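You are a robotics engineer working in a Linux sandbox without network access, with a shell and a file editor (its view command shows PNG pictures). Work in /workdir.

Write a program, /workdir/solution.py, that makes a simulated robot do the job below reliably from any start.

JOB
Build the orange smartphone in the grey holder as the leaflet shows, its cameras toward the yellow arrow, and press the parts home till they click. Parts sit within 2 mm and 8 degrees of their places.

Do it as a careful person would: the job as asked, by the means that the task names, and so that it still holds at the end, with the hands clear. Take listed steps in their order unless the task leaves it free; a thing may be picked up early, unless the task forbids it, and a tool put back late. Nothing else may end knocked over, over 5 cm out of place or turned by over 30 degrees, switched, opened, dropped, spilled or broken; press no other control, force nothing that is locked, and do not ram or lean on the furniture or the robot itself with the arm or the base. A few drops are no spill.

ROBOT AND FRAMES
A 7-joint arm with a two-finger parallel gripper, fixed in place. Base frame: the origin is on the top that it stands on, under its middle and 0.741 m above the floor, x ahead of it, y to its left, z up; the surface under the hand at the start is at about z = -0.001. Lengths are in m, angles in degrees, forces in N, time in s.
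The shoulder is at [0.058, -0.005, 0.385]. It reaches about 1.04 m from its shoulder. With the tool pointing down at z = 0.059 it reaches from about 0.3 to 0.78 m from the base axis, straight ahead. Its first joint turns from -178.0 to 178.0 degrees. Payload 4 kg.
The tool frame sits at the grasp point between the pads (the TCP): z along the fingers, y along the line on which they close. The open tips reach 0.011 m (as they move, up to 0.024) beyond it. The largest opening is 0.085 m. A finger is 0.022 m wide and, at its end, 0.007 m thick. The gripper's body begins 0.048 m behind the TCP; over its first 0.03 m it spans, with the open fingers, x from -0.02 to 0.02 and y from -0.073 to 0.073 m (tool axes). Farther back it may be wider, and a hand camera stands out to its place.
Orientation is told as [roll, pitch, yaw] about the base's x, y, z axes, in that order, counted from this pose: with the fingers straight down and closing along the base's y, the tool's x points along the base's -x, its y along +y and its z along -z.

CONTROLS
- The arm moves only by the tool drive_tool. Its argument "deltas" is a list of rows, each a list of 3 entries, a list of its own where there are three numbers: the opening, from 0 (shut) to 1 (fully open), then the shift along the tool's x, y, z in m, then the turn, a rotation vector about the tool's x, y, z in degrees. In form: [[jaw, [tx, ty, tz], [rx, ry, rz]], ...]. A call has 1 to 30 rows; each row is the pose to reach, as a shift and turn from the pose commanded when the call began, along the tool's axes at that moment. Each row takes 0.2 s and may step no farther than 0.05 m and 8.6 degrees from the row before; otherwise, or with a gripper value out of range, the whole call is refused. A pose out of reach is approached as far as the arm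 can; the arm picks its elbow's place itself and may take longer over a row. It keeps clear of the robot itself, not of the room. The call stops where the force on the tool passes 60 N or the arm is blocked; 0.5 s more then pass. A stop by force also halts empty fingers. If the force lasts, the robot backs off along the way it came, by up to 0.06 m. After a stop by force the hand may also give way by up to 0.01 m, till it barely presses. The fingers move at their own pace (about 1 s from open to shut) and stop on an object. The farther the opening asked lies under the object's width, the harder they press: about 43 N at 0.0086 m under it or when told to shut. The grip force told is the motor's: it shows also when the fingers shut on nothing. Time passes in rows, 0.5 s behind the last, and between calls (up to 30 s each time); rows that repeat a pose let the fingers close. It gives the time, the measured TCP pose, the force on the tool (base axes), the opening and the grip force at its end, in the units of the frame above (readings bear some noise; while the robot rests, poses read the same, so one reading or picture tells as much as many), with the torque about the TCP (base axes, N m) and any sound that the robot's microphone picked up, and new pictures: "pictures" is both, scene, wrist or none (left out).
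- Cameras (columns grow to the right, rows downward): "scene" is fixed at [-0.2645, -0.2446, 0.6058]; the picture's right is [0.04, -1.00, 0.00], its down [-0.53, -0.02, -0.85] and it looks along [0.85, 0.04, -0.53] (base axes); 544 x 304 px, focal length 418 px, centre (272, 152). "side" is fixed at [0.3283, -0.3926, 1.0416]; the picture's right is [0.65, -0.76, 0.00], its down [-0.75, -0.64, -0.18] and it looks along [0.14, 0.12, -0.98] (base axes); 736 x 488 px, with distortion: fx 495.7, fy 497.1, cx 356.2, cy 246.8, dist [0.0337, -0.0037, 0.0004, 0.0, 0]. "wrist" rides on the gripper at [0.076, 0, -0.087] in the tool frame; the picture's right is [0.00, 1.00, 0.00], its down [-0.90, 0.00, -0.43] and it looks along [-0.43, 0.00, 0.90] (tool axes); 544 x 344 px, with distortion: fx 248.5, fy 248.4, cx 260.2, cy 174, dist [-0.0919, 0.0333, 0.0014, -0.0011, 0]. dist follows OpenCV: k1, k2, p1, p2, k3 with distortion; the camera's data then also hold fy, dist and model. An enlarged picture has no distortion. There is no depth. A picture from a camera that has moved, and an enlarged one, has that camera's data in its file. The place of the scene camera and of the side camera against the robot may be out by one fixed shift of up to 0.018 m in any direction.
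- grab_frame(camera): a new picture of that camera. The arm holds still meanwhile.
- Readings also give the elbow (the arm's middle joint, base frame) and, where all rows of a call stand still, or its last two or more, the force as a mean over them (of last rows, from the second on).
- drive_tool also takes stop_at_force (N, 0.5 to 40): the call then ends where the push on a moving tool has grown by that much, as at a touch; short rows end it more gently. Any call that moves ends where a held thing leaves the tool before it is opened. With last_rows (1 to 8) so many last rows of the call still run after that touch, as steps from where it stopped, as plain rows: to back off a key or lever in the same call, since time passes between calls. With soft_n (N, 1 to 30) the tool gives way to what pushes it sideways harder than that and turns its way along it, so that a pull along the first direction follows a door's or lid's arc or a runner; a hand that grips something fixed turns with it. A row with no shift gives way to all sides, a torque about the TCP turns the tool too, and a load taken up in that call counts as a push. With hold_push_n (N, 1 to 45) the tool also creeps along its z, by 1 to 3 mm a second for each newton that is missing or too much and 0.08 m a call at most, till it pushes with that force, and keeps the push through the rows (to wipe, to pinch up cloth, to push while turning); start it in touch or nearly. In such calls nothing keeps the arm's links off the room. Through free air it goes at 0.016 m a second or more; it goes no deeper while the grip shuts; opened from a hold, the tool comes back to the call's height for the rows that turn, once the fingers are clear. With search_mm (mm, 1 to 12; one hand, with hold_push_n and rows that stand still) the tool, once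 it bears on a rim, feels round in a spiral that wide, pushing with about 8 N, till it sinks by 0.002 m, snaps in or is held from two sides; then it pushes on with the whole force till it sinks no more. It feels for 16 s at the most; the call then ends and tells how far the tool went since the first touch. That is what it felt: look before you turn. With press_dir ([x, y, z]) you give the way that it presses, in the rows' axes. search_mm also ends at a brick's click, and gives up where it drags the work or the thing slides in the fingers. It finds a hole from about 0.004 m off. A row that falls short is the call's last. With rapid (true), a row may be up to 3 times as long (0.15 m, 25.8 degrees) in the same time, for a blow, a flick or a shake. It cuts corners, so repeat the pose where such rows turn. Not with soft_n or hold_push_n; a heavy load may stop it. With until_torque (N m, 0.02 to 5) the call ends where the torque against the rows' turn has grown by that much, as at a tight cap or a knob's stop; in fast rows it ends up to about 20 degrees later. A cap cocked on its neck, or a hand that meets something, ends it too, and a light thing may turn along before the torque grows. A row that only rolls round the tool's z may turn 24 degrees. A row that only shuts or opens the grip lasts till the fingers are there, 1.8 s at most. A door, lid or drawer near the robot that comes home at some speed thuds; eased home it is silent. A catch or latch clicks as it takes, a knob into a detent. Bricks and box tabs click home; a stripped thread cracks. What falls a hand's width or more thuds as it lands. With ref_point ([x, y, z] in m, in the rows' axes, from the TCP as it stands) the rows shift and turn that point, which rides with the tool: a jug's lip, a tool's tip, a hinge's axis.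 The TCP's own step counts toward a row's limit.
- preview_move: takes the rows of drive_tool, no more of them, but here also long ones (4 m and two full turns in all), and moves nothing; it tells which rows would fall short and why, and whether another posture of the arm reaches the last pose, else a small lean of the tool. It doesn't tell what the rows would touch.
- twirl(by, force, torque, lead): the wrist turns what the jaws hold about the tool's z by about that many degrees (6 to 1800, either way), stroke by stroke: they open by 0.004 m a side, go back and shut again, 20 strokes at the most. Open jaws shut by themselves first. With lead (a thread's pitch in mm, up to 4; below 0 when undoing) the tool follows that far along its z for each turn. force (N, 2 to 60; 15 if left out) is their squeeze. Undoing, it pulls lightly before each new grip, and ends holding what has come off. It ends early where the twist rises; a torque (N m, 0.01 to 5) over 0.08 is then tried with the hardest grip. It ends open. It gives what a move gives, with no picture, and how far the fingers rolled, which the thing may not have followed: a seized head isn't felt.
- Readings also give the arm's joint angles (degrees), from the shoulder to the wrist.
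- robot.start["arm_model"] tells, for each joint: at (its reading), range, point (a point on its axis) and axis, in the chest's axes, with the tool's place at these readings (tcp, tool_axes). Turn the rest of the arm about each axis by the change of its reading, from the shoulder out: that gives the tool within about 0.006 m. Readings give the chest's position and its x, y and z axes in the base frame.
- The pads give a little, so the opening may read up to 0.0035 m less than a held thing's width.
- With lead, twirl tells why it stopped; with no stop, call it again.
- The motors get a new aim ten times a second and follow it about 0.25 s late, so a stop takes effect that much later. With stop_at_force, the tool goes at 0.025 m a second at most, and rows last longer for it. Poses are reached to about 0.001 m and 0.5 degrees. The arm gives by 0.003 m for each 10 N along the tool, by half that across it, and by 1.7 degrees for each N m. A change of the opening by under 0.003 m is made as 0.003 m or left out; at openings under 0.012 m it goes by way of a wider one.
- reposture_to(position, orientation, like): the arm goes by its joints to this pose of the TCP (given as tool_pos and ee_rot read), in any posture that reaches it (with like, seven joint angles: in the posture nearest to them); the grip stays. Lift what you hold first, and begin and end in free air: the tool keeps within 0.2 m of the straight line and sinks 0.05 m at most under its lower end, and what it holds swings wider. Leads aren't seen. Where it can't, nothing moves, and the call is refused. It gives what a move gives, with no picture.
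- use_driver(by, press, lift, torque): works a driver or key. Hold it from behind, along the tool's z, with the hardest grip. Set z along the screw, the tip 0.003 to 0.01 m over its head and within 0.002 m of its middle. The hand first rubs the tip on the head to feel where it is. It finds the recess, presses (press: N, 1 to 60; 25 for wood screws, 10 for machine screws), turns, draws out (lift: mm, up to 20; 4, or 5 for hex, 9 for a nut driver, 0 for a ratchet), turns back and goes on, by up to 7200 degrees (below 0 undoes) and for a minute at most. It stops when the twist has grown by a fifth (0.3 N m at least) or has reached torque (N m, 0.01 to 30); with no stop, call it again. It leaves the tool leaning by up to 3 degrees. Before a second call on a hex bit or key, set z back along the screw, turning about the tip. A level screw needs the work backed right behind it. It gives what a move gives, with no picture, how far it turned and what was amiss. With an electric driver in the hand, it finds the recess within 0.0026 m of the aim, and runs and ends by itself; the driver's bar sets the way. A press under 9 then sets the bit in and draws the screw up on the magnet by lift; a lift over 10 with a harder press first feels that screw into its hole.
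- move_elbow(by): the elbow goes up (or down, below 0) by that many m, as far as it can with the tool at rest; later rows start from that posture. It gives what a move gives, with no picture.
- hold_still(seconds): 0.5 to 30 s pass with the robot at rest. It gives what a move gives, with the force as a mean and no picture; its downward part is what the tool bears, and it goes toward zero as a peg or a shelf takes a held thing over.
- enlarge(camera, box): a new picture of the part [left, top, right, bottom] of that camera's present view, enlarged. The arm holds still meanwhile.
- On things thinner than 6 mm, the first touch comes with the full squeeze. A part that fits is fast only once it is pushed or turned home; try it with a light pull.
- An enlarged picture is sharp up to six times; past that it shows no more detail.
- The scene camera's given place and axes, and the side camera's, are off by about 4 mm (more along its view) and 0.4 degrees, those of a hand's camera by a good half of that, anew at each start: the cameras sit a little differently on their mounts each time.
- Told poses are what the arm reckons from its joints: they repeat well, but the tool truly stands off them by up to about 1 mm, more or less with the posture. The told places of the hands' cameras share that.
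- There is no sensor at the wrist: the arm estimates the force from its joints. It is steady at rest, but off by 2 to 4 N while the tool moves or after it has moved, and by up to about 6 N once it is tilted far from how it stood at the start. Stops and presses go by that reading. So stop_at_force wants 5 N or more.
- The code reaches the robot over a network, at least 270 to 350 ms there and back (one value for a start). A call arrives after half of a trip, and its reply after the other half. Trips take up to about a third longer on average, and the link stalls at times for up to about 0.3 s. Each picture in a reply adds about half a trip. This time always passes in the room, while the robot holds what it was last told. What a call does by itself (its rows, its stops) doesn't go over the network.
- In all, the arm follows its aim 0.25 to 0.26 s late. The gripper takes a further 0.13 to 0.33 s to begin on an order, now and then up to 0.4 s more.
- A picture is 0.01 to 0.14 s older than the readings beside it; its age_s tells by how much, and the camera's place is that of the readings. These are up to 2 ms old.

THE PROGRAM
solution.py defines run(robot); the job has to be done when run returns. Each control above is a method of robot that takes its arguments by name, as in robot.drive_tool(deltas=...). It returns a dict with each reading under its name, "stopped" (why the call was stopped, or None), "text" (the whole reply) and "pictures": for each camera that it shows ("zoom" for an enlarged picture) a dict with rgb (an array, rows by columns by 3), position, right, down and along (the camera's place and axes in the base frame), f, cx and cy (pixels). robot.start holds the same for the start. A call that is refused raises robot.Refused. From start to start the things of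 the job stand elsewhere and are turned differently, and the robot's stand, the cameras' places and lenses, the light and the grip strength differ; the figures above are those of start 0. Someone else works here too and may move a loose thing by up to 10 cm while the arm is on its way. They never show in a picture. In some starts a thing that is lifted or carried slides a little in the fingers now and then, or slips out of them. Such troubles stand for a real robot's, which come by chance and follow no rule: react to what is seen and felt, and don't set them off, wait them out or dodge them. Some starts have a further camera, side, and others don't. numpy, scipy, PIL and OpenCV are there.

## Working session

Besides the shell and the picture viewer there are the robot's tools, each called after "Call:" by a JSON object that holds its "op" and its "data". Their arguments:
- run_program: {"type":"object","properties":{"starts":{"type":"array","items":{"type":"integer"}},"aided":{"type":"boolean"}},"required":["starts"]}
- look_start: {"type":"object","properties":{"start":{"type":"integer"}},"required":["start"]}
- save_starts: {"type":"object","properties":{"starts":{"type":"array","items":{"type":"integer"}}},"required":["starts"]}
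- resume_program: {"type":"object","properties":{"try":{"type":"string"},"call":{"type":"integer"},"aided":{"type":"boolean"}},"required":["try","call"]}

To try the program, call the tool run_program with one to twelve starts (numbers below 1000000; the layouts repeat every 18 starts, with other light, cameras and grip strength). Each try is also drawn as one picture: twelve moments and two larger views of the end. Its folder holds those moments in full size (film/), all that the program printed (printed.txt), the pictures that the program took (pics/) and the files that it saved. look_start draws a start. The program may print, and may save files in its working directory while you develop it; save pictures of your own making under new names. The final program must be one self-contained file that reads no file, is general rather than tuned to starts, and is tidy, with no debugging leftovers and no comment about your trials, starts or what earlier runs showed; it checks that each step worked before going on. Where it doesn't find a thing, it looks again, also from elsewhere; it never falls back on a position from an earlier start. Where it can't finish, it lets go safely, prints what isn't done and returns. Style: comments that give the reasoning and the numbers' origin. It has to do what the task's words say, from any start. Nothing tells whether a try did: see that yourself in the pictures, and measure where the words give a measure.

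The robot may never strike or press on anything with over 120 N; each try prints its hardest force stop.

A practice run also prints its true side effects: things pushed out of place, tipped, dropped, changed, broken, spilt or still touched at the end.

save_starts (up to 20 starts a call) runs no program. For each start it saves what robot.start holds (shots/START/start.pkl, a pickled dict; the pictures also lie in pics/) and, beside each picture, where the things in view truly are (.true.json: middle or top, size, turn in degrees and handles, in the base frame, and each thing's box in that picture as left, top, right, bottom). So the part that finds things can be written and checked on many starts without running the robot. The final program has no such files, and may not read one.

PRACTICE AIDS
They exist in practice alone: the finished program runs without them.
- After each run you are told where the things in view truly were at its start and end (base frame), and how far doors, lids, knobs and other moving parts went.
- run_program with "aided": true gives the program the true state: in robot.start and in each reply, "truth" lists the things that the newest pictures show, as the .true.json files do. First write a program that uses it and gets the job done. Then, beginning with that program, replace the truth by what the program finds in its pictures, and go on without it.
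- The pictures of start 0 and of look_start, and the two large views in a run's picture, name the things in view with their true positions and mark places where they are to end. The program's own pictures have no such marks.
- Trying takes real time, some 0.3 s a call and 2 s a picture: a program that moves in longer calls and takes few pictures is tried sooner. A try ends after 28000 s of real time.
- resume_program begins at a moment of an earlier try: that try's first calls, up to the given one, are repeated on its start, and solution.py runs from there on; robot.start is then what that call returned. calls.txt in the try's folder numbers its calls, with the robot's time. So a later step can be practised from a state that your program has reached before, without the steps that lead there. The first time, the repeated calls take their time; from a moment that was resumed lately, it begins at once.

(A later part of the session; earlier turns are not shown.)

```bash
cd /workdir && sed -n 1,340p src/6_job.py
```

```text
# ------------------------------------------------------------------- the job

PLAY = 2.5  # between a part and each open pad
BITE = 4.2  # with less of a part's side between them, the chamfered tips tend to ride up over it
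SQUEEZE = 9.0  # an opening so far under a part's width gives the full grip
BEAR = 1.5  # a fingertip that drags a part is sent so far below the touch; the arm gives 1 mm for about 2.5 N
LEANS = sorted([*range(-20, 20, 4), *range(20, 61, 5)], key=abs)  # the camera is on the high side above 0
OVER = (65, -57)  # the utmost leans at which the hand's body, and its camera, still clear the table


class Grip:
    """A way to hold a part.

    The pads close along the y axis of `origin`, a pose in the part's axes. The hand is shifted along
    the pads and leant about that axis. The tips' lowest corner is `foot` above the origin.
    """

    def __init__(self, width, origin, shift, lean, foot, side=BITE):
        self.width, self.origin, self.shift, self.lean, self.side = width, origin, shift, lean, side
        angle, tip = np.radians(abs(lean)) + 1e-9, fingertip(width)
        # Leaning pads meet the part only on either side of their low corner; that stretch is centred.
        ahead, behind = min((side - foot) / np.tan(angle), 2 * PAD * np.cos(angle)), (side - foot) * np.tan(angle)
        middle = np.sign(lean) * (PAD * np.cos(angle) + (behind - ahead) / 2)
        self.T = origin @ pose((shift - middle, 0, foot + PAD * np.sin(angle)), (0, lean, 0)) @ DOWN @ level(z=-tip)
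        # The fingers' outline as (distance from the pad, height above the tip), from gripping to open.
        play, half = PLAY * (width > 0), PAD + 0.8 * (abs(lean) < 15)
        outline = [(0.5, 0.9), (1.4, 0), (2.6, 0), (3.8, 0)] + [
            (u + play, h) for u, h in ((3.8, 0), (5.4, 1.6), (7, 3.2), (11, 10), (13, 14), (17, 21))]
        self.points = carry(self.T, [(x, s * (width / 2 + u), tip - h) for u, h in outline for s in (1, -1)
                                     for x in np.linspace(-half, half, 12)])

    def bite(self, edge):
        """How deep between the pads some 3 mm of an edge lie; its points are 1 mm apart."""
        x, _, z = carry(inv(self.T), edge).T
        inside = (PAD - abs(x)) * (1 if abs(self.lean) > 30 else 9)  # a pad that leans far bites with its side
        return np.sort(np.minimum(fingertip(self.width) - z, inside + 1.4 * (inside > 0)))[-4]


def handles(shape, face, T):
    """The four ways to grip a face of a shape that lies at T, each for a hand that stands as upright as it can.

    Yields the grip's origin, the width, the length, the height, and points along the top edge.
    """
    for yaw in (0, 90, 180, 270):
        length, width = (face.h, face.w) if yaw % 180 else (face.w, face.h)
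        middle, top = level(face.x, face.y, 0, yaw), min(face.z + 0.3 + shape.legs * bool(yaw % 180), shape.height)
        righted = pose(turn=(0, np.degrees(np.arctan2(*(T @ middle)[2, [0, 2]])), 0))
        x, _, z = carry(inv(righted), [(u * length / 2, 0, v) for u in (-1, 1) for v in (0, top)]).T
        straight = max(length / 2 - face.r, 1.5)
        edge = carry(middle, [(u, 0, top) for u in np.linspace(-straight, straight, int(2 * straight) + 1)])
        yield middle @ righted @ pose((x.mean(), 0, z.min())), width, length, np.ptp(z), edge


@dataclass
class Hold:
    """A part in the hand, and what is to become of it."""
    part: Model
    grip: Grip
    release: float  # the hand's lean if the part is laid aside
    direct: bool = False  # whether it can go straight to its seat
    T: np.ndarray = None  # its pose in the tool's axes
    taken: np.ndarray = None  # the same before it was lifted


class Job:
    def __init__(self, robot):
        self.arm = Arm(robot)
        self.bench = Bench(robot, self.arm)
        self.at = self.bench.at
        self.hold = None
        self.built, self.clicked = [], []  # the steps that are done, and those of them that a catch holds
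        self.tried = []  # the hand's poses in the latest grips, as long as they fail
        self.dragged = []  # the places that parts were dragged from and toward
        self.dazzled = []  # the hand's poses in which the camera did not make out what it held
        self.tosses = itertools.cycle((-48, -53, -43, -57))  # a small part that is turned over drops and may bounce back

    def seat(self, step):
        return self.at[step.base] @ step.seat

    def on_holder(self, part):
        return apart(self.at[part], self.at[HOLDER]) < 70 and self.at[part][2, 3] > self.bench.table + BED - 2

    def travel(self, goal):
        self.arm.travel(goal, self.bench.table + CARRY)

    def above(self, T):
        return raised(T, max(self.bench.table + CARRY - T[2, 3], 12))

    def reaches(self, T):
        """Whether the arm gets to a pose and above it, short of the wrist's stops at 175 and 117 degrees."""
        arm, above = self.arm, self.above(T)
        return min(arm.leeway(T), arm.leeway(above)) > 4 and abs(arm.twist(T)) < 168 and arm.bend(above) < 105

    def feel(self, hand, doubt):
        """Touches down with the shut fingers within `doubt` of a pose of the hand; returns how much higher that was."""
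        arm = self.arm
        arm.jaw = 0
        self.travel(raised(hand, doubt + 2))
        if not arm.touch(2 * doubt + 8):
            raise Trouble("there is nothing under the fingers")
        return arm.T[2, 3] - hand[2, 3]

    def prepare(self):
        """Finds the work, the true place of the hand's camera, and the holder's height."""
        arm, bench = self.arm, self.bench
        bench.find_holder()
        bench.survey([FRAME])
        if FRAME not in self.at:
            bench.search(FRAME)
        # The shut fingers stand out against the frame, and show where the camera sits on the hand.
        self.travel(arm.within_reach(arm.upright(*self.at[FRAME][:2, 3], bench.table + CARRY)))
        sides = np.array([[0, 0, 1, PAD], [1, 0, 0, 0], [0, 1, 0, 3.6], [0, 0, 0, 1.0]])
        view = arm.look(carry(arm.T @ sides, FINGERS.corners(8)))
        view.boxes = []
        sightings = spot(view, FINGERS, arm.T @ sides, 8, 0, (4, 4, 4, 0.01, 0.01, 0.01))
        if not sightings:
            raise Trouble("the camera does not make out the fingers")
        # The seam between the pads narrows with the grip's strength, so colours count for more than edges here.
        fingers = max(sightings, key=lambda s: s.score * likeness(view, FINGERS, s.T) ** 4)
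        arm.mount = pose(sides[:3, 3] - (inv(arm.T) @ fingers.T)[:3, 3]) @ arm.mount
        # The fingers are too small to tell the camera's distance well. The frame tells it, once it is touched.
        bench.examine(FRAME)
        T = self.at[FRAME]
        height = T[2, 3] + self.feel(level(*carry(T, (0, 0, FLOOR + fingertip(0))), yaw_of(arm.T)) @ DOWN, 4)
        arm.rise(12)
        bench.examine(FRAME)
        ray = sides[:3, 3] - arm.mount[:3, 3]
        arm.mount = pose(ray / ray[2] * (self.at[FRAME][2, 3] - height)) @ arm.mount
        self.at[HOLDER][2, 3] += self.feel(arm.upright(*carry(self.at[HOLDER], (0, 0, BED + fingertip(0)))), 12)
        bench.table = self.at[HOLDER][2, 3]
        arm.move(arm.within_reach(raised(arm.T, 110) @ level(-30)))
        sightings = spot(arm.look(), HOLDER, self.at[HOLDER], 20, 10, FLAT)
        if not sightings or sightings[0].score < 0.4:
            raise Trouble("the holder is not where it seemed")
        self.at[HOLDER] = flattened(sightings[0].T)
        bench.survey([step.part for step in STEPS[1:]])
        if NARROW_BRACKET in self.at:  # an empty stand hardly shows; on the mat, the wide bracket's is 48 mm from this one's
            bench.note_stand(WIDE_BRACKET, self.at[NARROW_BRACKET] @ level(y=-48), bench.table + MAT + STAND)

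    def grips(self, part, leans):
        """The ways to take a part as it lies, each with the first of `leans` that works, and their costs."""
        arm, bench, T, shape = self.arm, self.bench, self.at[part], self.bench.shape(part)
        ground = carry(T, shape.corners())[:, 2].min()
        on_stand = ground > bench.table + MAT + 2.5 and bench.vacant(T[:3, 3], 0, *(set(self.at) - {HOLDER}))
        # Off its stand the port board is too thin for the tips, and is taken by the sides of its socket.
        face = shape.faces[1 if shape is PORT_BOARD and not on_stand and tilt_of(T) < 8 else 0]
        for origin, width, length, side, edge in handles(shape, face, T):
            if tilt_of(T @ origin) > 40 or face is PORT_BOARD.faces[1] and width != face.w:
                continue
            within = max(length / 2 - face.r - PAD, PAD - length / 2, 5.5)
            shifts = {s * shift for shift in (0, within / 2, within, length / 2 - face.r + PAD - 4.5) for s in (1, -1)}
            for shift, foot in itertools.product(shifts, {np.clip(side - BITE, -1.7, limit) for limit in (0.3, side)}):
                for lean in leans if width < OPEN - 10 else ():
                    grip = Grip(width, origin, shift, lean, foot, side)
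                    hand, points = T @ grip.T, carry(T, grip.points)
                    if lean and foot > 0.3 or not self.reaches(hand):
                        continue
                    lift = max(bench.overlap(points, part), ground - STAND * on_stand - points[:, 2].min(),
                               (shape.height_at(grip.points) - grip.points[:, 2]).max(), 0)
                    bite, doubts = grip.bite(edge - lift * T[2, :3]), bench.doubts(hand)
                    if bite > 1.6 and doubts < 7 and bench.overlap(carry(hand, HULL), part) - lift < -2:
                        failed = sum(apart(hand, P) < 15 and abs(wrap(yaw_of(inv(hand) @ P), 180)) < 20 for P in self.tried)
                        flimsy = (part.legs or part is PORT_BOARD) and width < length  # by the long edges of a thin plate
                        yield grip, (0.3 * abs(shift) / within + 2 * (abs(shift) > within) + abs(shift) / 40
                                     + abs(lean - leans[0]) / 8 + tilt_of(T @ origin) / 6 + 0.3 * (foot > 0.3)
                                     + 3 * max(BITE - bite, 0) + lift / 10 + 0.4 * doubts + 2 * failed + 2 * flimsy
                                     + 4 * bench.hidden(part, self.above(hand))
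                                     + min(abs(arm.twist(hand) - arm.twist(arm.T)), 90) / 200)
                        break

    def plan(self, step):
        """The best way to take a part, or None if it is out of reach as it lies."""
        arm, bench, part, options = self.arm, self.bench, step.part, []
        T, shape = self.at[part], bench.shape(part)
        there = raised(self.seat(step), max(step.hover - step.sink - 0.15, 1.8))
        for grip, cost in self.grips(part, LEANS):
            flat = np.degrees(np.arctan2(grip.T[2, 0], -grip.T[2, 2]))
            if tilt_of(T) > 50:  # it is tipped far enough to topple, from the pads' lower corner
                options.append((cost + np.sign(flat) * (grip.shift / 5 - 1), Hold(part, grip, np.clip(flat, -52, 55))))
            options.append((cost + 14, Hold(part, grip, np.clip(flat, -25, max(grip.lean, 25)))))
            if shape is part and tilt_of(T) < 0.5 and abs(grip.lean) <= 12 and self.reaches(there @ grip.T):
                drop = max(bench.overlap(carry(there, grip.points), part), 0)
                swing = abs(arm.twist(there @ grip.T) - arm.twist(T @ grip.T))
                hidden = inv(grip.T)[0, 3] < 1 - PAD  # from the camera, behind the fingers
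                hidden += sum(apart(there, P) < 50 and norm(turn_of(inv(P) @ there @ grip.T)) < 20 for P in self.dazzled) / 3
                options.append((cost + 1.5 * drop + 0.4 * bench.doubts(there @ grip.T) + swing / 600 + 3 * hidden,
                                Hold(part, grip, grip.lean, direct=True)))
        # A part on its face is taken by a hand that leans one way, and let go leaning the other way.
        # That brings it only a little past the vertical, so it is turned end over end, and topples best if slender.
        for grip, cost in self.grips(part, OVER[:1]) if shape is part.overturned[0] else ():
            if bench.roomy(T @ grip.T, part):
                stout = part.height / part.size.prod() * grip.width
                options.append((cost - grip.shift / 5 + 15 * stout - 6 + abs(arm.twist(T @ grip.T)) / 60,
                                Hold(part, grip, OVER[1])))
        return min(options, key=lambda option: option[0])[1] if options else None

    def swing(self, part):
        """Turns a far part toward the robot, so that a leaning hand can take it by its sides.

        Its near end is drawn in or, if something lies in the way of that, its far end is pushed out.
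        """
        arm, bench, T, ways = self.arm, self.bench, flattened(self.at[part]), []
        if part.size[0] > part.size[1]:
            T = T @ level(yaw=90)
        width, length = sorted(part.size)
        for outward in (False, True):
            toward = np.sign(carry(inv(T), arm.shoulder)) * (-1) ** outward
            start = level(*carry(T, toward * (-width / 2 - 18 - 12 * outward, 0.4 * length, 0)))
            swept = carry(T, toward * [(width / 2 + u * length, v * length, 0)
                                       for u in (0.1, 0.2, 0.3) for v in (0.1, 0.3, 0.5)])
            # Going outward, the tips' end faces push; they have to be steep, or they slide over the part.
            poses = (start @ Grip(0, level(yaw=arm.heading(start @ DOWN)), 0, lean, 16, 16).T
                     for lean in LEANS if lean >= 40 or not outward)
            push = pose(T[:3, 0] * toward[0] * (16 + 0.3 * length))
            ways += [(0.2 * outward - bench.bare(swept, part).mean(), P, push) for P in poses
                     if self.reaches(raised(P, -16)) and self.reaches(push @ raised(P, -16))][:1]
        bench.lose(part, T)
        if not ways:
            bench.mirages.append((part, T))
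            return
        _, goal, push = min(ways, key=lambda way: way[0])
        arm.jaw = 0
        self.travel(goal)
        arm.touch(26)
        arm.rise(4.5)  # the first 2.5 mm only unload the joints
        arm.drive(line(arm.T, push @ arm.T, 4), stop_at_force=12)
        arm.move(self.above(arm.T))

    def drag_out(self, part):
        """Drags a part that the fingers cannot get round to the most open ground near it."""
        arm, bench, T, shape = self.arm, self.bench, self.at[part], self.bench.shape(part)
        corners = carry(T, shape.corners(-2))
        foot = level(*corners.mean(0)[:2], corners[:, 2].min() + 1.2)
        corners[:, 2] = foot[2, 3]
        around = lattice(foot, 6, (part.size.max() / 2 + 12) / 6).reshape(-1, 3)
        self.tried, ways = [], []
        bench.mirages.append((part, T))
        self.put_finger_on(part, raised(foot, np.ptp(carry(T, shape.corners())[:, 2]) - 1.2 - part.height),
                           turns=15, along=PAD + shape.size.min() / 2 - 1.5, across=shape.size.min() / 4)
        for yaw in range(0, 360, 15):
            for shift in carry(level(yaw=yaw), [(far, 0, 0) for far in range(10, 121, 5)]):
                crowding = (bench.depths(around + shift, part) > 0).mean()
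                blocked = (bench.depths(corners + shift, part) > 0).mean()
                again = sum(apart(pose(shift) @ foot, P) < 20 for P in self.dragged)
                ways.append((crowding + blocked + 0.2 * again + norm(shift) / 500 + (arm.leeway(pose(shift) @ arm.T) < 10), *shift))
                if blocked > 0.3:
                    break
        shift, start = pose(min(ways)[1:]), raised(arm.T, -BEAR)
        bench.lose(part, shift @ T)
        self.dragged += [foot, shift @ foot]
        arm.drive([start, start] + line(start, shift @ start, 5), rest=1, stop_at_force=12)
        arm.rise(20)

    def approach(self, step):
        """Goes above a part until a look from there confirms the way to take it; returns that way and the view."""
        arm, bench, part, view = self.arm, self.bench, step.part, None
        others = [other.part for other in STEPS if other not in self.built and other is not step]
        if len(self.tried) == 2 and others:  # one of them may have been moved into the fingers' way
            bench.survey(others)
        for k in range(10):
            if part not in self.at:
                bench.search(part)
            hold = self.plan(step)
            if hold is None and norm(arm.wrist(arm.upright(*self.at[part][:3, 3]))) > arm.spans[1] - 30:
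                self.swing(part)
                continue
            if view and (hold is None or len(self.tried) > 2):
                self.drag_out(part)
                view = None
                continue
            hands = [self.at[part] @ hold.grip.T] if hold else [
                arm.upright(*self.at[part][:3, 3], twist) for twist in (0, -75, 75, -150, 150)]
            goal = arm.within_reach(min(map(self.above, hands), key=lambda hand: bench.hidden(part, hand)))
            if hold and view and arm.is_at(goal, 16):
                return hold, view
            arm.jaw = min(hold.grip.width + 30, OPEN) if hold else OPEN  # out of the camera's way
            self.travel(goal)
            T, shape = self.at[part], bench.shape(part)
            view = bench.examine(part)
            if tilt_of(T) < 1 < tilt_of(self.at[part]):  # what it leans on may be a mat that has shifted
                bench.oversee(T[:3, 3])
                continue
            moved = abs(carry(inv(T) @ self.at[part], shape.corners()) - shape.corners()).max()
            if hold and k > 1 and bench.shape(part) is shape and moved < k + 1:  # two ways may be equally good
                return hold, view
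        raise Trouble(f"there is no way to take the {part.name}")

    def pick(self, step):
        arm, bench, part = self.arm, self.bench, step.part
        hold, view = self.approach(step)
        T, shape, grip = self.at[part], bench.shape(part), hold.grip
        points = carry(T, grip.points)
        ground = points[:, 2].min() + bench.overlap(points, part)
        uncovering = part is COVER and self.on_holder(part)
        if uncovering:  # the frame, which is just as wide, is to stay behind and be looked into
            ground, hold.direct = max(ground, self.at[FRAME][2, 3] + RIM), False
        start = raised(T @ grip.T, max(ground - points[:, 2].min(), 0) + 4)
        arm.jaw = grip.width + 2 * PLAY
        over = raised(start, grip.side)
        arm.follow(line(arm.T, raised(over, 4)) + [raised(over, 2), raised(over, -1), start])
        # The camera is vague about heights, so the open fingers feel for the ground, unless another part is there.
        felt = not uncovering and bench.vacant(points, 0, part, HOLDER).all() and arm.touch(STAND + 14)
        if felt:
            tips = carry(arm.T, [(x, y * (arm.opening / 2 + 2.6), fingertip(arm.opening))
                                 for x in (-PAD, PAD) for y in (-1, 1)])[:, 2]
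            ground = min(tips.mean(), tips.min() + 0.2)
        stand = ground + STAND - part.legs * (shape is part)  # legs hang over a stand
        under_tips = max(shape.height_at(grip.points).max(), 0)
        small, sink = part.size.max() < 30, 0
        # The heights that it may lie at, each with a bias: a small part that has never been moved is on its stand.
        heights = [(ground - under_tips, 0), (stand, -4 * (small and part not in bench.stands)),
                   (T[2, 3] + bench.overlap(carry(T, shape.corners(-1)[::2]), part), 2 + 4 * (len(self.tried) % 2))]
        height, _ = min(heights, key=lambda h: abs(h[0] - T[2, 3]) + h[1])
        if tilt_of(T) < 0.5 and abs(height - T[2, 3]) < (2.5 if shape is part and not small else 6):
            T = self.at[part] = flattened(fit(shape, [view], view.slide(T, height), FLAT)[0])
            if height == stand:
                bench.note_stand(part, T, ground + STAND)
        else:  # its pose is too uncertain: it is laid flat first; a small part is also taken as low down as may be
            hold.direct, sink = False, 8 if small else 0.8
        lift = ground - carry(T, grip.points)[:, 2].min() + 0.1
        arm.settle(raised(T @ grip.T, max(lift, -sink)), carry(inv(grip.T), shape.corners()), (0.45, 0.45, 0.25))
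        hold.T = hold.taken = inv(arm.T) @ T
        self.hold = hold
        self.tried.append(arm.T)
        arm.grip(grip.width + 1.5)
        # Tips that bear on the ground ride up less readily over a thin disc, or over the port's rounded socket.
        if under_tips or felt and lift > -0.3 and not part.folds and height != stand and grip.lean < 30:
            arm.rise(-4)
        arm.grip(grip.width - SQUEEZE)
        if abs(arm.opening - grip.width + 0.3) > 1.4:
            raise Trouble(f"the fingers missed the {part.name}")
        if hold.direct:
            self.check_hold(arm.look(carry(T, part.corners(24))), lifted=False)
            hold.taken = hold.T
        arm.drive([raised(arm.T, 2), raised(arm.T, 5)] + line(raised(arm.T, 5), self.above(arm.T), 10))
        del self.at[part], self.tried[:]

    def check_hold(self, view, lifted=True):
        """Measures how the part sits in the hand. The pads centre it, but not along their width."""
        arm, hold = self.arm, self.hold
```

```bash
cd /workdir && sed -n 341,680p src/6_job.py
```

```text
        planned, view.shade = inv(hold.grip.T), 1.4  # little light gets between the fingers
        guess = arm.T @ planned @ flattened(hold.grip.T @ hold.taken)
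        for sighting in spot(view, hold.part, guess, 5, 3, HELD):
            T = sighting.T
            # In one picture a slide down the pads looks like a shift along them, but a carried part slides down.
            if lifted and apart(T, guess) > 0.4:
                lower = (fit(hold.part, [view], view.slide(T, T[2, 3] - by), HELD)[0] for by in np.arange(0, 3.5, 0.2))
                T = min(lower, key=lambda P: apart(P, guess))
            T = inv(arm.T) @ T
            if sighting.score > 0.3 and abs(T[1, 3] - planned[1, 3]) < 1 and arm.opening > hold.grip.width - 2:
                hold.T = T
                return
        self.dazzled.append(arm.T)
        raise Trouble(f"the {hold.part.name} does not sit in the fingers")

    def let_go(self):
        arm, hold = self.arm, self.hold
        self.at[hold.part], self.hold = arm.T @ hold.T, None
        arm.grip(hold.grip.width + 2 * PLAY - 1)
        # A part that is tipped topples toward the hand, which therefore backs off along the fingers.
        back = hold.grip.side + 9 + hold.part.size.max() / 2 * (tilt_of(arm.T) > 45)
        arm.drive(line(arm.T, arm.T @ level(z=-back) if tilt_of(arm.T) > 45 else raised(arm.T, back), 10))

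    def can_turn_over(self, T):
        """Whether a hand that leans all the way could take something from about T."""
        hands = (T @ Grip(0, np.eye(4), shift, OVER[0], 0).T for shift in (-10, 10))
        return all(self.reaches(hand) and self.bench.roomy(hand, None) for hand in hands)

    def lay_aside(self):
        """Lays the held part on bare table, where the hand can take it again as it likes."""
        arm, bench, hold, part = self.arm, self.bench, self.hold, self.hold.part
        turning = hold.release == OVER[1]
        hand = pose(turn=(0, next(self.tosses) if turning and part.size.max() < 30 else hold.release, 0)) @ DOWN
        corners = carry(hand @ hold.T, bench.shape(part).corners())
        body = np.vstack([carry(inv(hold.grip.T), hold.grip.points), HULL + (0, 0, 3)])
        extent = np.ptp(corners, axis=0)
        # It topples from its lowest edge, and then takes up more room on that side.
        fall = np.hypot(extent[0], extent[2]) - extent[0]
        way = np.sign(corners[:, 0].mean() - corners[corners[:, 2].argmin(), 0])
        hand = level(*-corners.mean(0)[:2] - (way * fall / 2, 0), -min(*corners[:, 2], *carry(hand, body)[:, 2])) @ hand
        half = (extent + (fall, 0, 0)) / 2 + (12 if part.size.max() > 80 else 22)
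        footprint = lattice(np.eye(4), 7, 1 / 7).reshape(-1, 3) * half
        still_overturned = bench.shape(part) is part.overturned[0] and not turning

        def fits(place):
            return (self.reaches(place @ hand) and bench.bare(carry(place, footprint)).all()
                    and (-26 < hold.release < 46 or bench.roomy(place @ hand, None))
                    and (not still_overturned or self.can_turn_over(place)))

        points = carry(self.at[HOLDER], [(x, y, 0) for x in range(-300, 401, 15) for y in range(-300, 141, 15)])
        places = [arm.upright(*point, twist) @ DOWN for point in points[bench.bare(points)]
                  if arm.leeway(raised(arm.upright(*point), 25)) > 25 for twist in range(-125, 126, 25)]
        places.sort(key=lambda place: apart(place, arm.T) + 2 * abs(arm.twist(place @ DOWN) - arm.twist(arm.T)))
        places = list(itertools.islice(filter(fits, places), 40))
        if not places:
            raise Trouble(f"there is no room to lay the {part.name} down")
        place = min(places, key=lambda place: bench.doubts(place @ hand))
        arm.travel(raised(place @ hand, 14), bench.table + CARRY + fall)
        arm.touch(14 if turning else 24)  # the camera is not to touch
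        rolled = arm.opening < hold.grip.width - 2
        self.let_go()
        if rolled or abs(hold.release - hold.grip.lean) > 40 or tilt_of(self.at[part]) > 5:
            bench.note(part, part, place)  # it has toppled, and how is left to the next look
            bench.fallen.add(part)

    def locate(self, base, view):
        """Measures the thing that a part goes onto. What is built on it helps, though each part may sit a little off."""
        if base is HOLDER:  # which is screwed down
            return
        base = FRAME if base is MAIN_BOARD else base  # too little of the board shows beside a shield
        on_it = [step for step in STEPS if step.part in self.at and step.base in (base, MAIN_BOARD) and step.part is not base]
        things = [base] + [step.part for step in on_it if step in self.built and base is FRAME]
        views = [view.behind([step.part.box(self.at[step.part], 0.6) for step in on_it if step.part is not thing])
                 for thing in things]
        seats = [inv(self.at[base]) @ self.at[thing] for thing in things]

        def measure(guess):
            def sights(x):
                moves = [level(dx, dy, 0, yaw) for dx, dy, yaw in x.reshape(-1, 3)]
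                return [(view, thing, guess @ moves[0] @ seat @ move)
                        for view, thing, seat, move in zip(views, things, seats, [np.eye(4)] + moves[1:])]

            x, shares = adjust(sights, [1, 1, 1] + [0.12, 0.12, 0.6] * (len(things) - 1), reaches([view], guess, 1.2))
            return sum(np.square(shares)), sights(x)[0][2]

        # The frame has 1.5 mm of play in the holder, and a fit may stick on the wrong one of two near edges.
        # Beside a held part, too little of the plain cover shows to choose between fits.
        shifts = [(0, 0)] + [(1, 1), (1, -1), (-1, 1), (-1, -1)] * (base is FRAME or not self.hold)
        score, T = max((measure(self.at[base] @ level(*shift)) for shift in shifts),
                       key=lambda result: result[0] * 0.8 ** apart(result[1], self.at[base]))
        if score < 0.1:
            raise Trouble(f"the {base.name} is not where it was")
        self.at[base] = T
        for step in self.built:
            if step.part not in (base, FRAME):
                self.at[step.part] = self.seat(step)

    def place(self, step):
        arm, hold, part = self.arm, self.hold, step.part

        def aim():
            there = raised(self.seat(step), step.hover)
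            fingers = carry(there @ inv(hold.T) @ inv(hold.grip.T), hold.grip.points)
            return raised(there, max(self.bench.overlap(fingers, part) + 0.35, 0))

        hidden = part is COVER  # it hides the frame, which is therefore measured from beside it
        self.travel(arm.within_reach(raised(aim(), 7) @ inv(hold.T) @ level(0, 75 * hidden, -20 * hidden)))
        if hidden:
            view = arm.look(carry(self.at[step.base], step.base.corners(3)))
            self.locate(step.base, view.behind([part.box(arm.T @ hold.T, 1)]))
            # The cover also has to pass the holder's corner blocks, so its turn is split between the two.
            self.at[FRAME] = self.at[FRAME] @ level(yaw=yaw_of(inv(self.at[FRAME]) @ self.at[HOLDER]) / 2)
            arm.move(raised(aim(), 7) @ inv(hold.T))
        for k in range(10):
            view = arm.look(carry(aim(), part.corners(24)))
            self.check_hold(view)
            if not hidden:
                self.locate(step.base, view.behind([part.box(arm.T @ hold.T, 1)]))
            # The seats leave 0.3 mm all round, and the bevels a little more.
            miss = abs(carry(inv(aim()) @ arm.T @ hold.T, part.corners()) - part.corners()).max(0)
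            if arm.bears() or k and miss[:2].max() < 0.22 + 0.02 * k and miss[2] < 0.6 + 0.1 * k:
                break
            goal, corners = aim() @ inv(hold.T), carry(hold.T, part.corners())
            arm.jog(goal, corners, (0.13, 0.13, 0.35), lift=4.5)
            arm.settle(goal, corners, (0.3, 0.3, 0.35), lift=4.5)
        if step.sink:
            arm.touch(step.sink)
        self.let_go()

    def look_down_on(self, thing, T):
        """A picture from almost straight above; the larger the thing, the farther up and aside the fingers go."""
        arm, size = self.arm, thing.size.max()
        arm.jaw = 0
        over = level(*T[:2, 3], self.bench.table + CARRY + 0.55 * max(size - 25, 0), yaw_of(arm.T)) @ DOWN
        if tilt_of(arm.T) > 15 or abs(arm.twist(over)) > 165 or apart(arm.T, over) > 150:
            over = arm.upright(*over[:3, 3], np.clip(arm.twist(arm.T), -120, 120))
        self.travel(arm.within_reach(over @ level(-45)))
        return arm.look(carry(T, thing.corners(max(20 - size / 8, 5))))

    def inspect(self, step):
        """Measures a part near its seat; returns how far off its middle and its worst corner are, and how far it is turned."""
        part, seat = step.part, raised(self.seat(step), max(step.proud, 0.5))
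        self.at[part] = seat
        for again in (False, True):
            view = self.bench.examine(part) if again else self.look_down_on(part, seat)
            sightings = spot(view, part, seat, 10, 25, AFAR if part is SENSOR else FLAT)  # its bevel may or may not show
            if sightings and sightings[0].score > (SURE if again else LIKELY):
                break
        else:
            self.bench.fallen.add(part)
            raise Trouble(f"the {part.name} does not lie flat at its seat")
        self.bench.note(part, part, view.slide(flattened(sightings[0].T), seat[2, 3]))
        if part is not COVER:
            self.locate(step.base, view)
        miss = inv(self.seat(step)) @ self.at[part]
        corner = abs(carry(miss, part.corners()) - part.corners())[:, :2].max()
        return norm(miss[:2, 3]), corner, abs(yaw_of(miss)) * bool(part.folds)

    def put_finger_on(self, part, T, turns=90, along=7.0, across=0.0):
        """Touches a part that lies at about T; returns how much higher it truly lies.

        To keep clear of other things, the pads may stand so far off its middle, `along` and `across` their width.
        """
        arm, top = self.arm, FLOOR if part is FRAME else part.height
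        stances = [(shift, 0) for shift in np.linspace(-along, along, 2 * int(along / 3) + 1)] + [(0, 20), (0, 40)]
        grips = [Grip(0, level(yaw=yaw) @ level(y=y), *stance, top, top)
                 for yaw in range(0, 360, turns) for y in {0, across, -across} for stance in stances]
        hand = T @ min(grips, key=lambda g: (
            999 * (not self.reaches(T @ g.T)) + 5 * max(self.bench.overlap(carry(T, g.points), part) + 1.9, 0) + g.lean
            + abs(g.shift) / 20 + norm(g.origin[:2, 3]) / 10 + abs(arm.twist(T @ g.T) - arm.twist(arm.T)) / 200)).T
        return self.feel(hand, 3)

    def nudge(self, step, wiggle):
        """Drags a part to its seat under a fingertip."""
        arm, T, seat = self.arm, self.at[step.part], self.seat(step)
        # The cover is too long to turn with a finger on its middle; it is taken by the end that is farther off.
        ends = [level(y=y * (step.part is COVER)) for y in (-45, 45)]
        misses = [apart(T @ end, seat @ end) for end in ends]
        self.put_finger_on(step.part, T @ ends[np.argmax(misses)] if max(misses) > 1.5 * apart(T, seat) else T)
        start = raised(arm.T, -BEAR)
        end = raised(seat, T[2, 3] - seat[2, 3]) @ inv(T) @ start
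        circle = [level(0.9 * np.cos(t), 0.9 * np.sin(t)) @ end for t in np.repeat(np.linspace(0, 2 * np.pi, 7), 2)]
        arm.drive([start, start] + line(start, end, 0.7, 2)[:22] + [end], rest=1)
        if wiggle:
            arm.drive(circle + [end])
        arm.rise(12)

    def press(self, step, clicks):
        """Presses a part with the shut fingers; returns whether it is home. `clicks` were heard before its own."""
        arm, part, seat = self.arm, step.part, self.seat(step)
        proud = self.put_finger_on(part, raised(seat, 1.4)) + 1.4
        start, sent, clicked = arm.T, np.zeros(3), False
        if part is FRAME and abs(proud) < 1:
            self.at[FRAME][2, 3] = seat[2, 3] + proud
        # A catch needs up to 45 N, and clicks half way in, so one more step follows. A loose part is only made sure of.
        with contextlib.suppress(Trouble):  # the robot's force limit may end the press early
            while not clicked and arm.force[2] < (52 if step.proud else 12) and sent[2] > -38:
                clicked = arm.clicks > clicks
                # The joints give so that the tips drift sideways as they press; each step takes that back.
                move = np.append(start[:2, 3] - arm.T[:2, 3] + arm.force[:2] / 8, -3 if arm.force[2] < 40 else -2)
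                arm.drive([pose(move) @ arm.T], rest=1)
                sent += move
        relieved = pose(-sent) @ arm.T
        arm.drive(line(arm.T, relieved, 8) + [raised(relieved, 8)])
        return arm.clicks > clicks or proud < 0.6

    def may_drag(self, step, way):
        """Whether a part may be dragged that far to its seat, or had better be lifted."""
        if step.part in (MAIN_BOARD, BATTERY):  # as it slid off a loose neighbour's edge, it would flip that over
            rim = carry(self.at[step.part], step.part.faces[0].outline(2)[:, :3])
            others = set(self.at) - {other.part for other in self.built if other not in self.clicked and other.part in POCKETS}
            return self.bench.vacant(rim, -0.6, *others).all() or self.plan(step) is None
        return step.part is not GLASS or way < 2.5  # the glass's edge would catch on its seat's

    def seat_part(self, step):
        """Gets a part that lies at its seat home."""
        arm, clicks, play, misses = self.arm, self.arm.clicks, 1.0 * (step.part is FRAME), []
        while True:
            middle, corner, askew = self.inspect(step)
            lined_up = middle < 0.8 + play and corner < 1.0 + play and askew < 5  # a catch would also take it 9 degrees askew
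            if (lined_up or arm.clicks > clicks) and self.press(step, clicks):
                break
            stuck = len(misses) > 3 or len(misses) > 1 and middle > max(1.5, 0.8 * misses[-2])
            if stuck or not self.may_drag(step, middle):
                self.bench.fallen.add(step.part)
                raise Trouble(f"the {step.part.name} does not go home as it lies")
            self.nudge(step, wiggle=bool(misses) or middle < 0.8)
            misses.append(middle)
        self.built.append(step)
        if arm.clicks > clicks:
            self.clicked.append(step)
            self.at[step.part] = self.seat(step)

    def loose(self):
        """The steps whose parts lie open in their pockets, without a catch."""
        return [step for step in STEPS[:0:-1] if step in self.built and step not in self.clicked
                and step.part in POCKETS and not self.bench.covered(step.part)]

    def audit(self):
        """Parts without a catch may have been jolted out of their pockets; any that look so are seated again."""
        def score(step, view):
            seat = self.seat(step)
            return max([s.score for s in spot(view, step.part, seat, 3, 6, FLAT) if apart(s.T, seat) < 1.2], default=0)

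        # A part that leans on its pocket's wall may look right from above, so before the cover goes on all are felt.
        doubtful = self.loose() * all(step in self.built for step in STEPS if COVER not in (step.part, step.base))
        for _ in range(4 * bool(self.loose())):  # seating one may jolt another
            for step in doubtful:
                self.built.remove(step)
                self.seat_part(step)
            view = self.look_down_on(FRAME, self.at[FRAME])
            self.locate(FRAME, view)
            # In the wide picture an empty pocket may pass for a steel part.
            doubtful = [step for step in self.loose() if score(step, view) < CERTAIN
                        and score(step, self.arm.look(carry(self.seat(step), step.part.corners(16)))) < LIKELY]
            if not doubtful:
                return

    def lies_at_seat(self, step):
        miss = inv(self.seat(step)) @ self.at[step.part]
        return norm(miss[:2, 3]) < 9 and abs(yaw_of(miss)) < 25 and step.part not in self.bench.fallen

    def fit_part(self, step):
        if step.part not in self.at:
            self.bench.search(step.part)
        if not self.lies_at_seat(step):
            again = self.on_holder(step.part)
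            self.pick(step)
            if not self.hold.direct:
                self.lay_aside()
                if again:  # a loose part may have been in its way
                    self.audit()
                return
            self.place(step)
        self.seat_part(step)
        self.audit()

    def recover(self):
        """Gets the hand empty and clear after a step that went wrong."""
        arm, hold = self.arm, self.hold
        if hold and hold.part in self.at:
            self.hold = None
            arm.grip(hold.grip.width + 2 * PLAY)
        elif hold and not arm.holds():
            self.hold = None
            self.bench.lose(hold.part, arm.T @ hold.T)
        arm.move(arm.within_reach(self.above(arm.T)))
        if self.hold:
            self.lay_aside()

    def attempt(self, action, *arguments):
        """Returns whether an action went through; if not, the hand is left clear for the next one."""
        try:
            if self.hold:
                self.recover()
            action(*arguments)
            return True
        except Trouble as trouble:
            print(trouble)
        with contextlib.suppress(Trouble):
            self.recover()
        return False

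    def build(self):
        if not any(self.attempt(self.prepare) for _ in range(3)):
            raise Trouble("the work could not be made out")
        tries = dict.fromkeys(STEPS, 0)
        while len(self.built) < len(STEPS):
            step = next(step for step in STEPS if step not in self.built)
            tries[step] += 1
            if tries[step] > 30:  # each go at turning a part over may take three
                raise Trouble(f"the {step.part.name} does not go in")
            self.attempt(self.fit_part, step)

    def withdraw(self):
        """Sets down whatever is still in the hand, and takes the hand away."""
        arm = self.arm
        if self.hold:
            arm.touch(arm.T[2, 3] - self.bench.table)
            self.let_go()
        arm.move(arm.within_reach(raised(arm.T, max(200 - arm.T[2, 3], 0))))


def run(robot):
    job = Job(robot)
    for stage in (job.build, job.withdraw):
        try:
            stage()
        except Trouble as trouble:
            print(f"Stopping: {trouble}.")
    missing = [step.part.name for step in STEPS if step not in job.built]
    print(f"Not fitted: {', '.join(missing)}." if missing else "The phone is built.")
```

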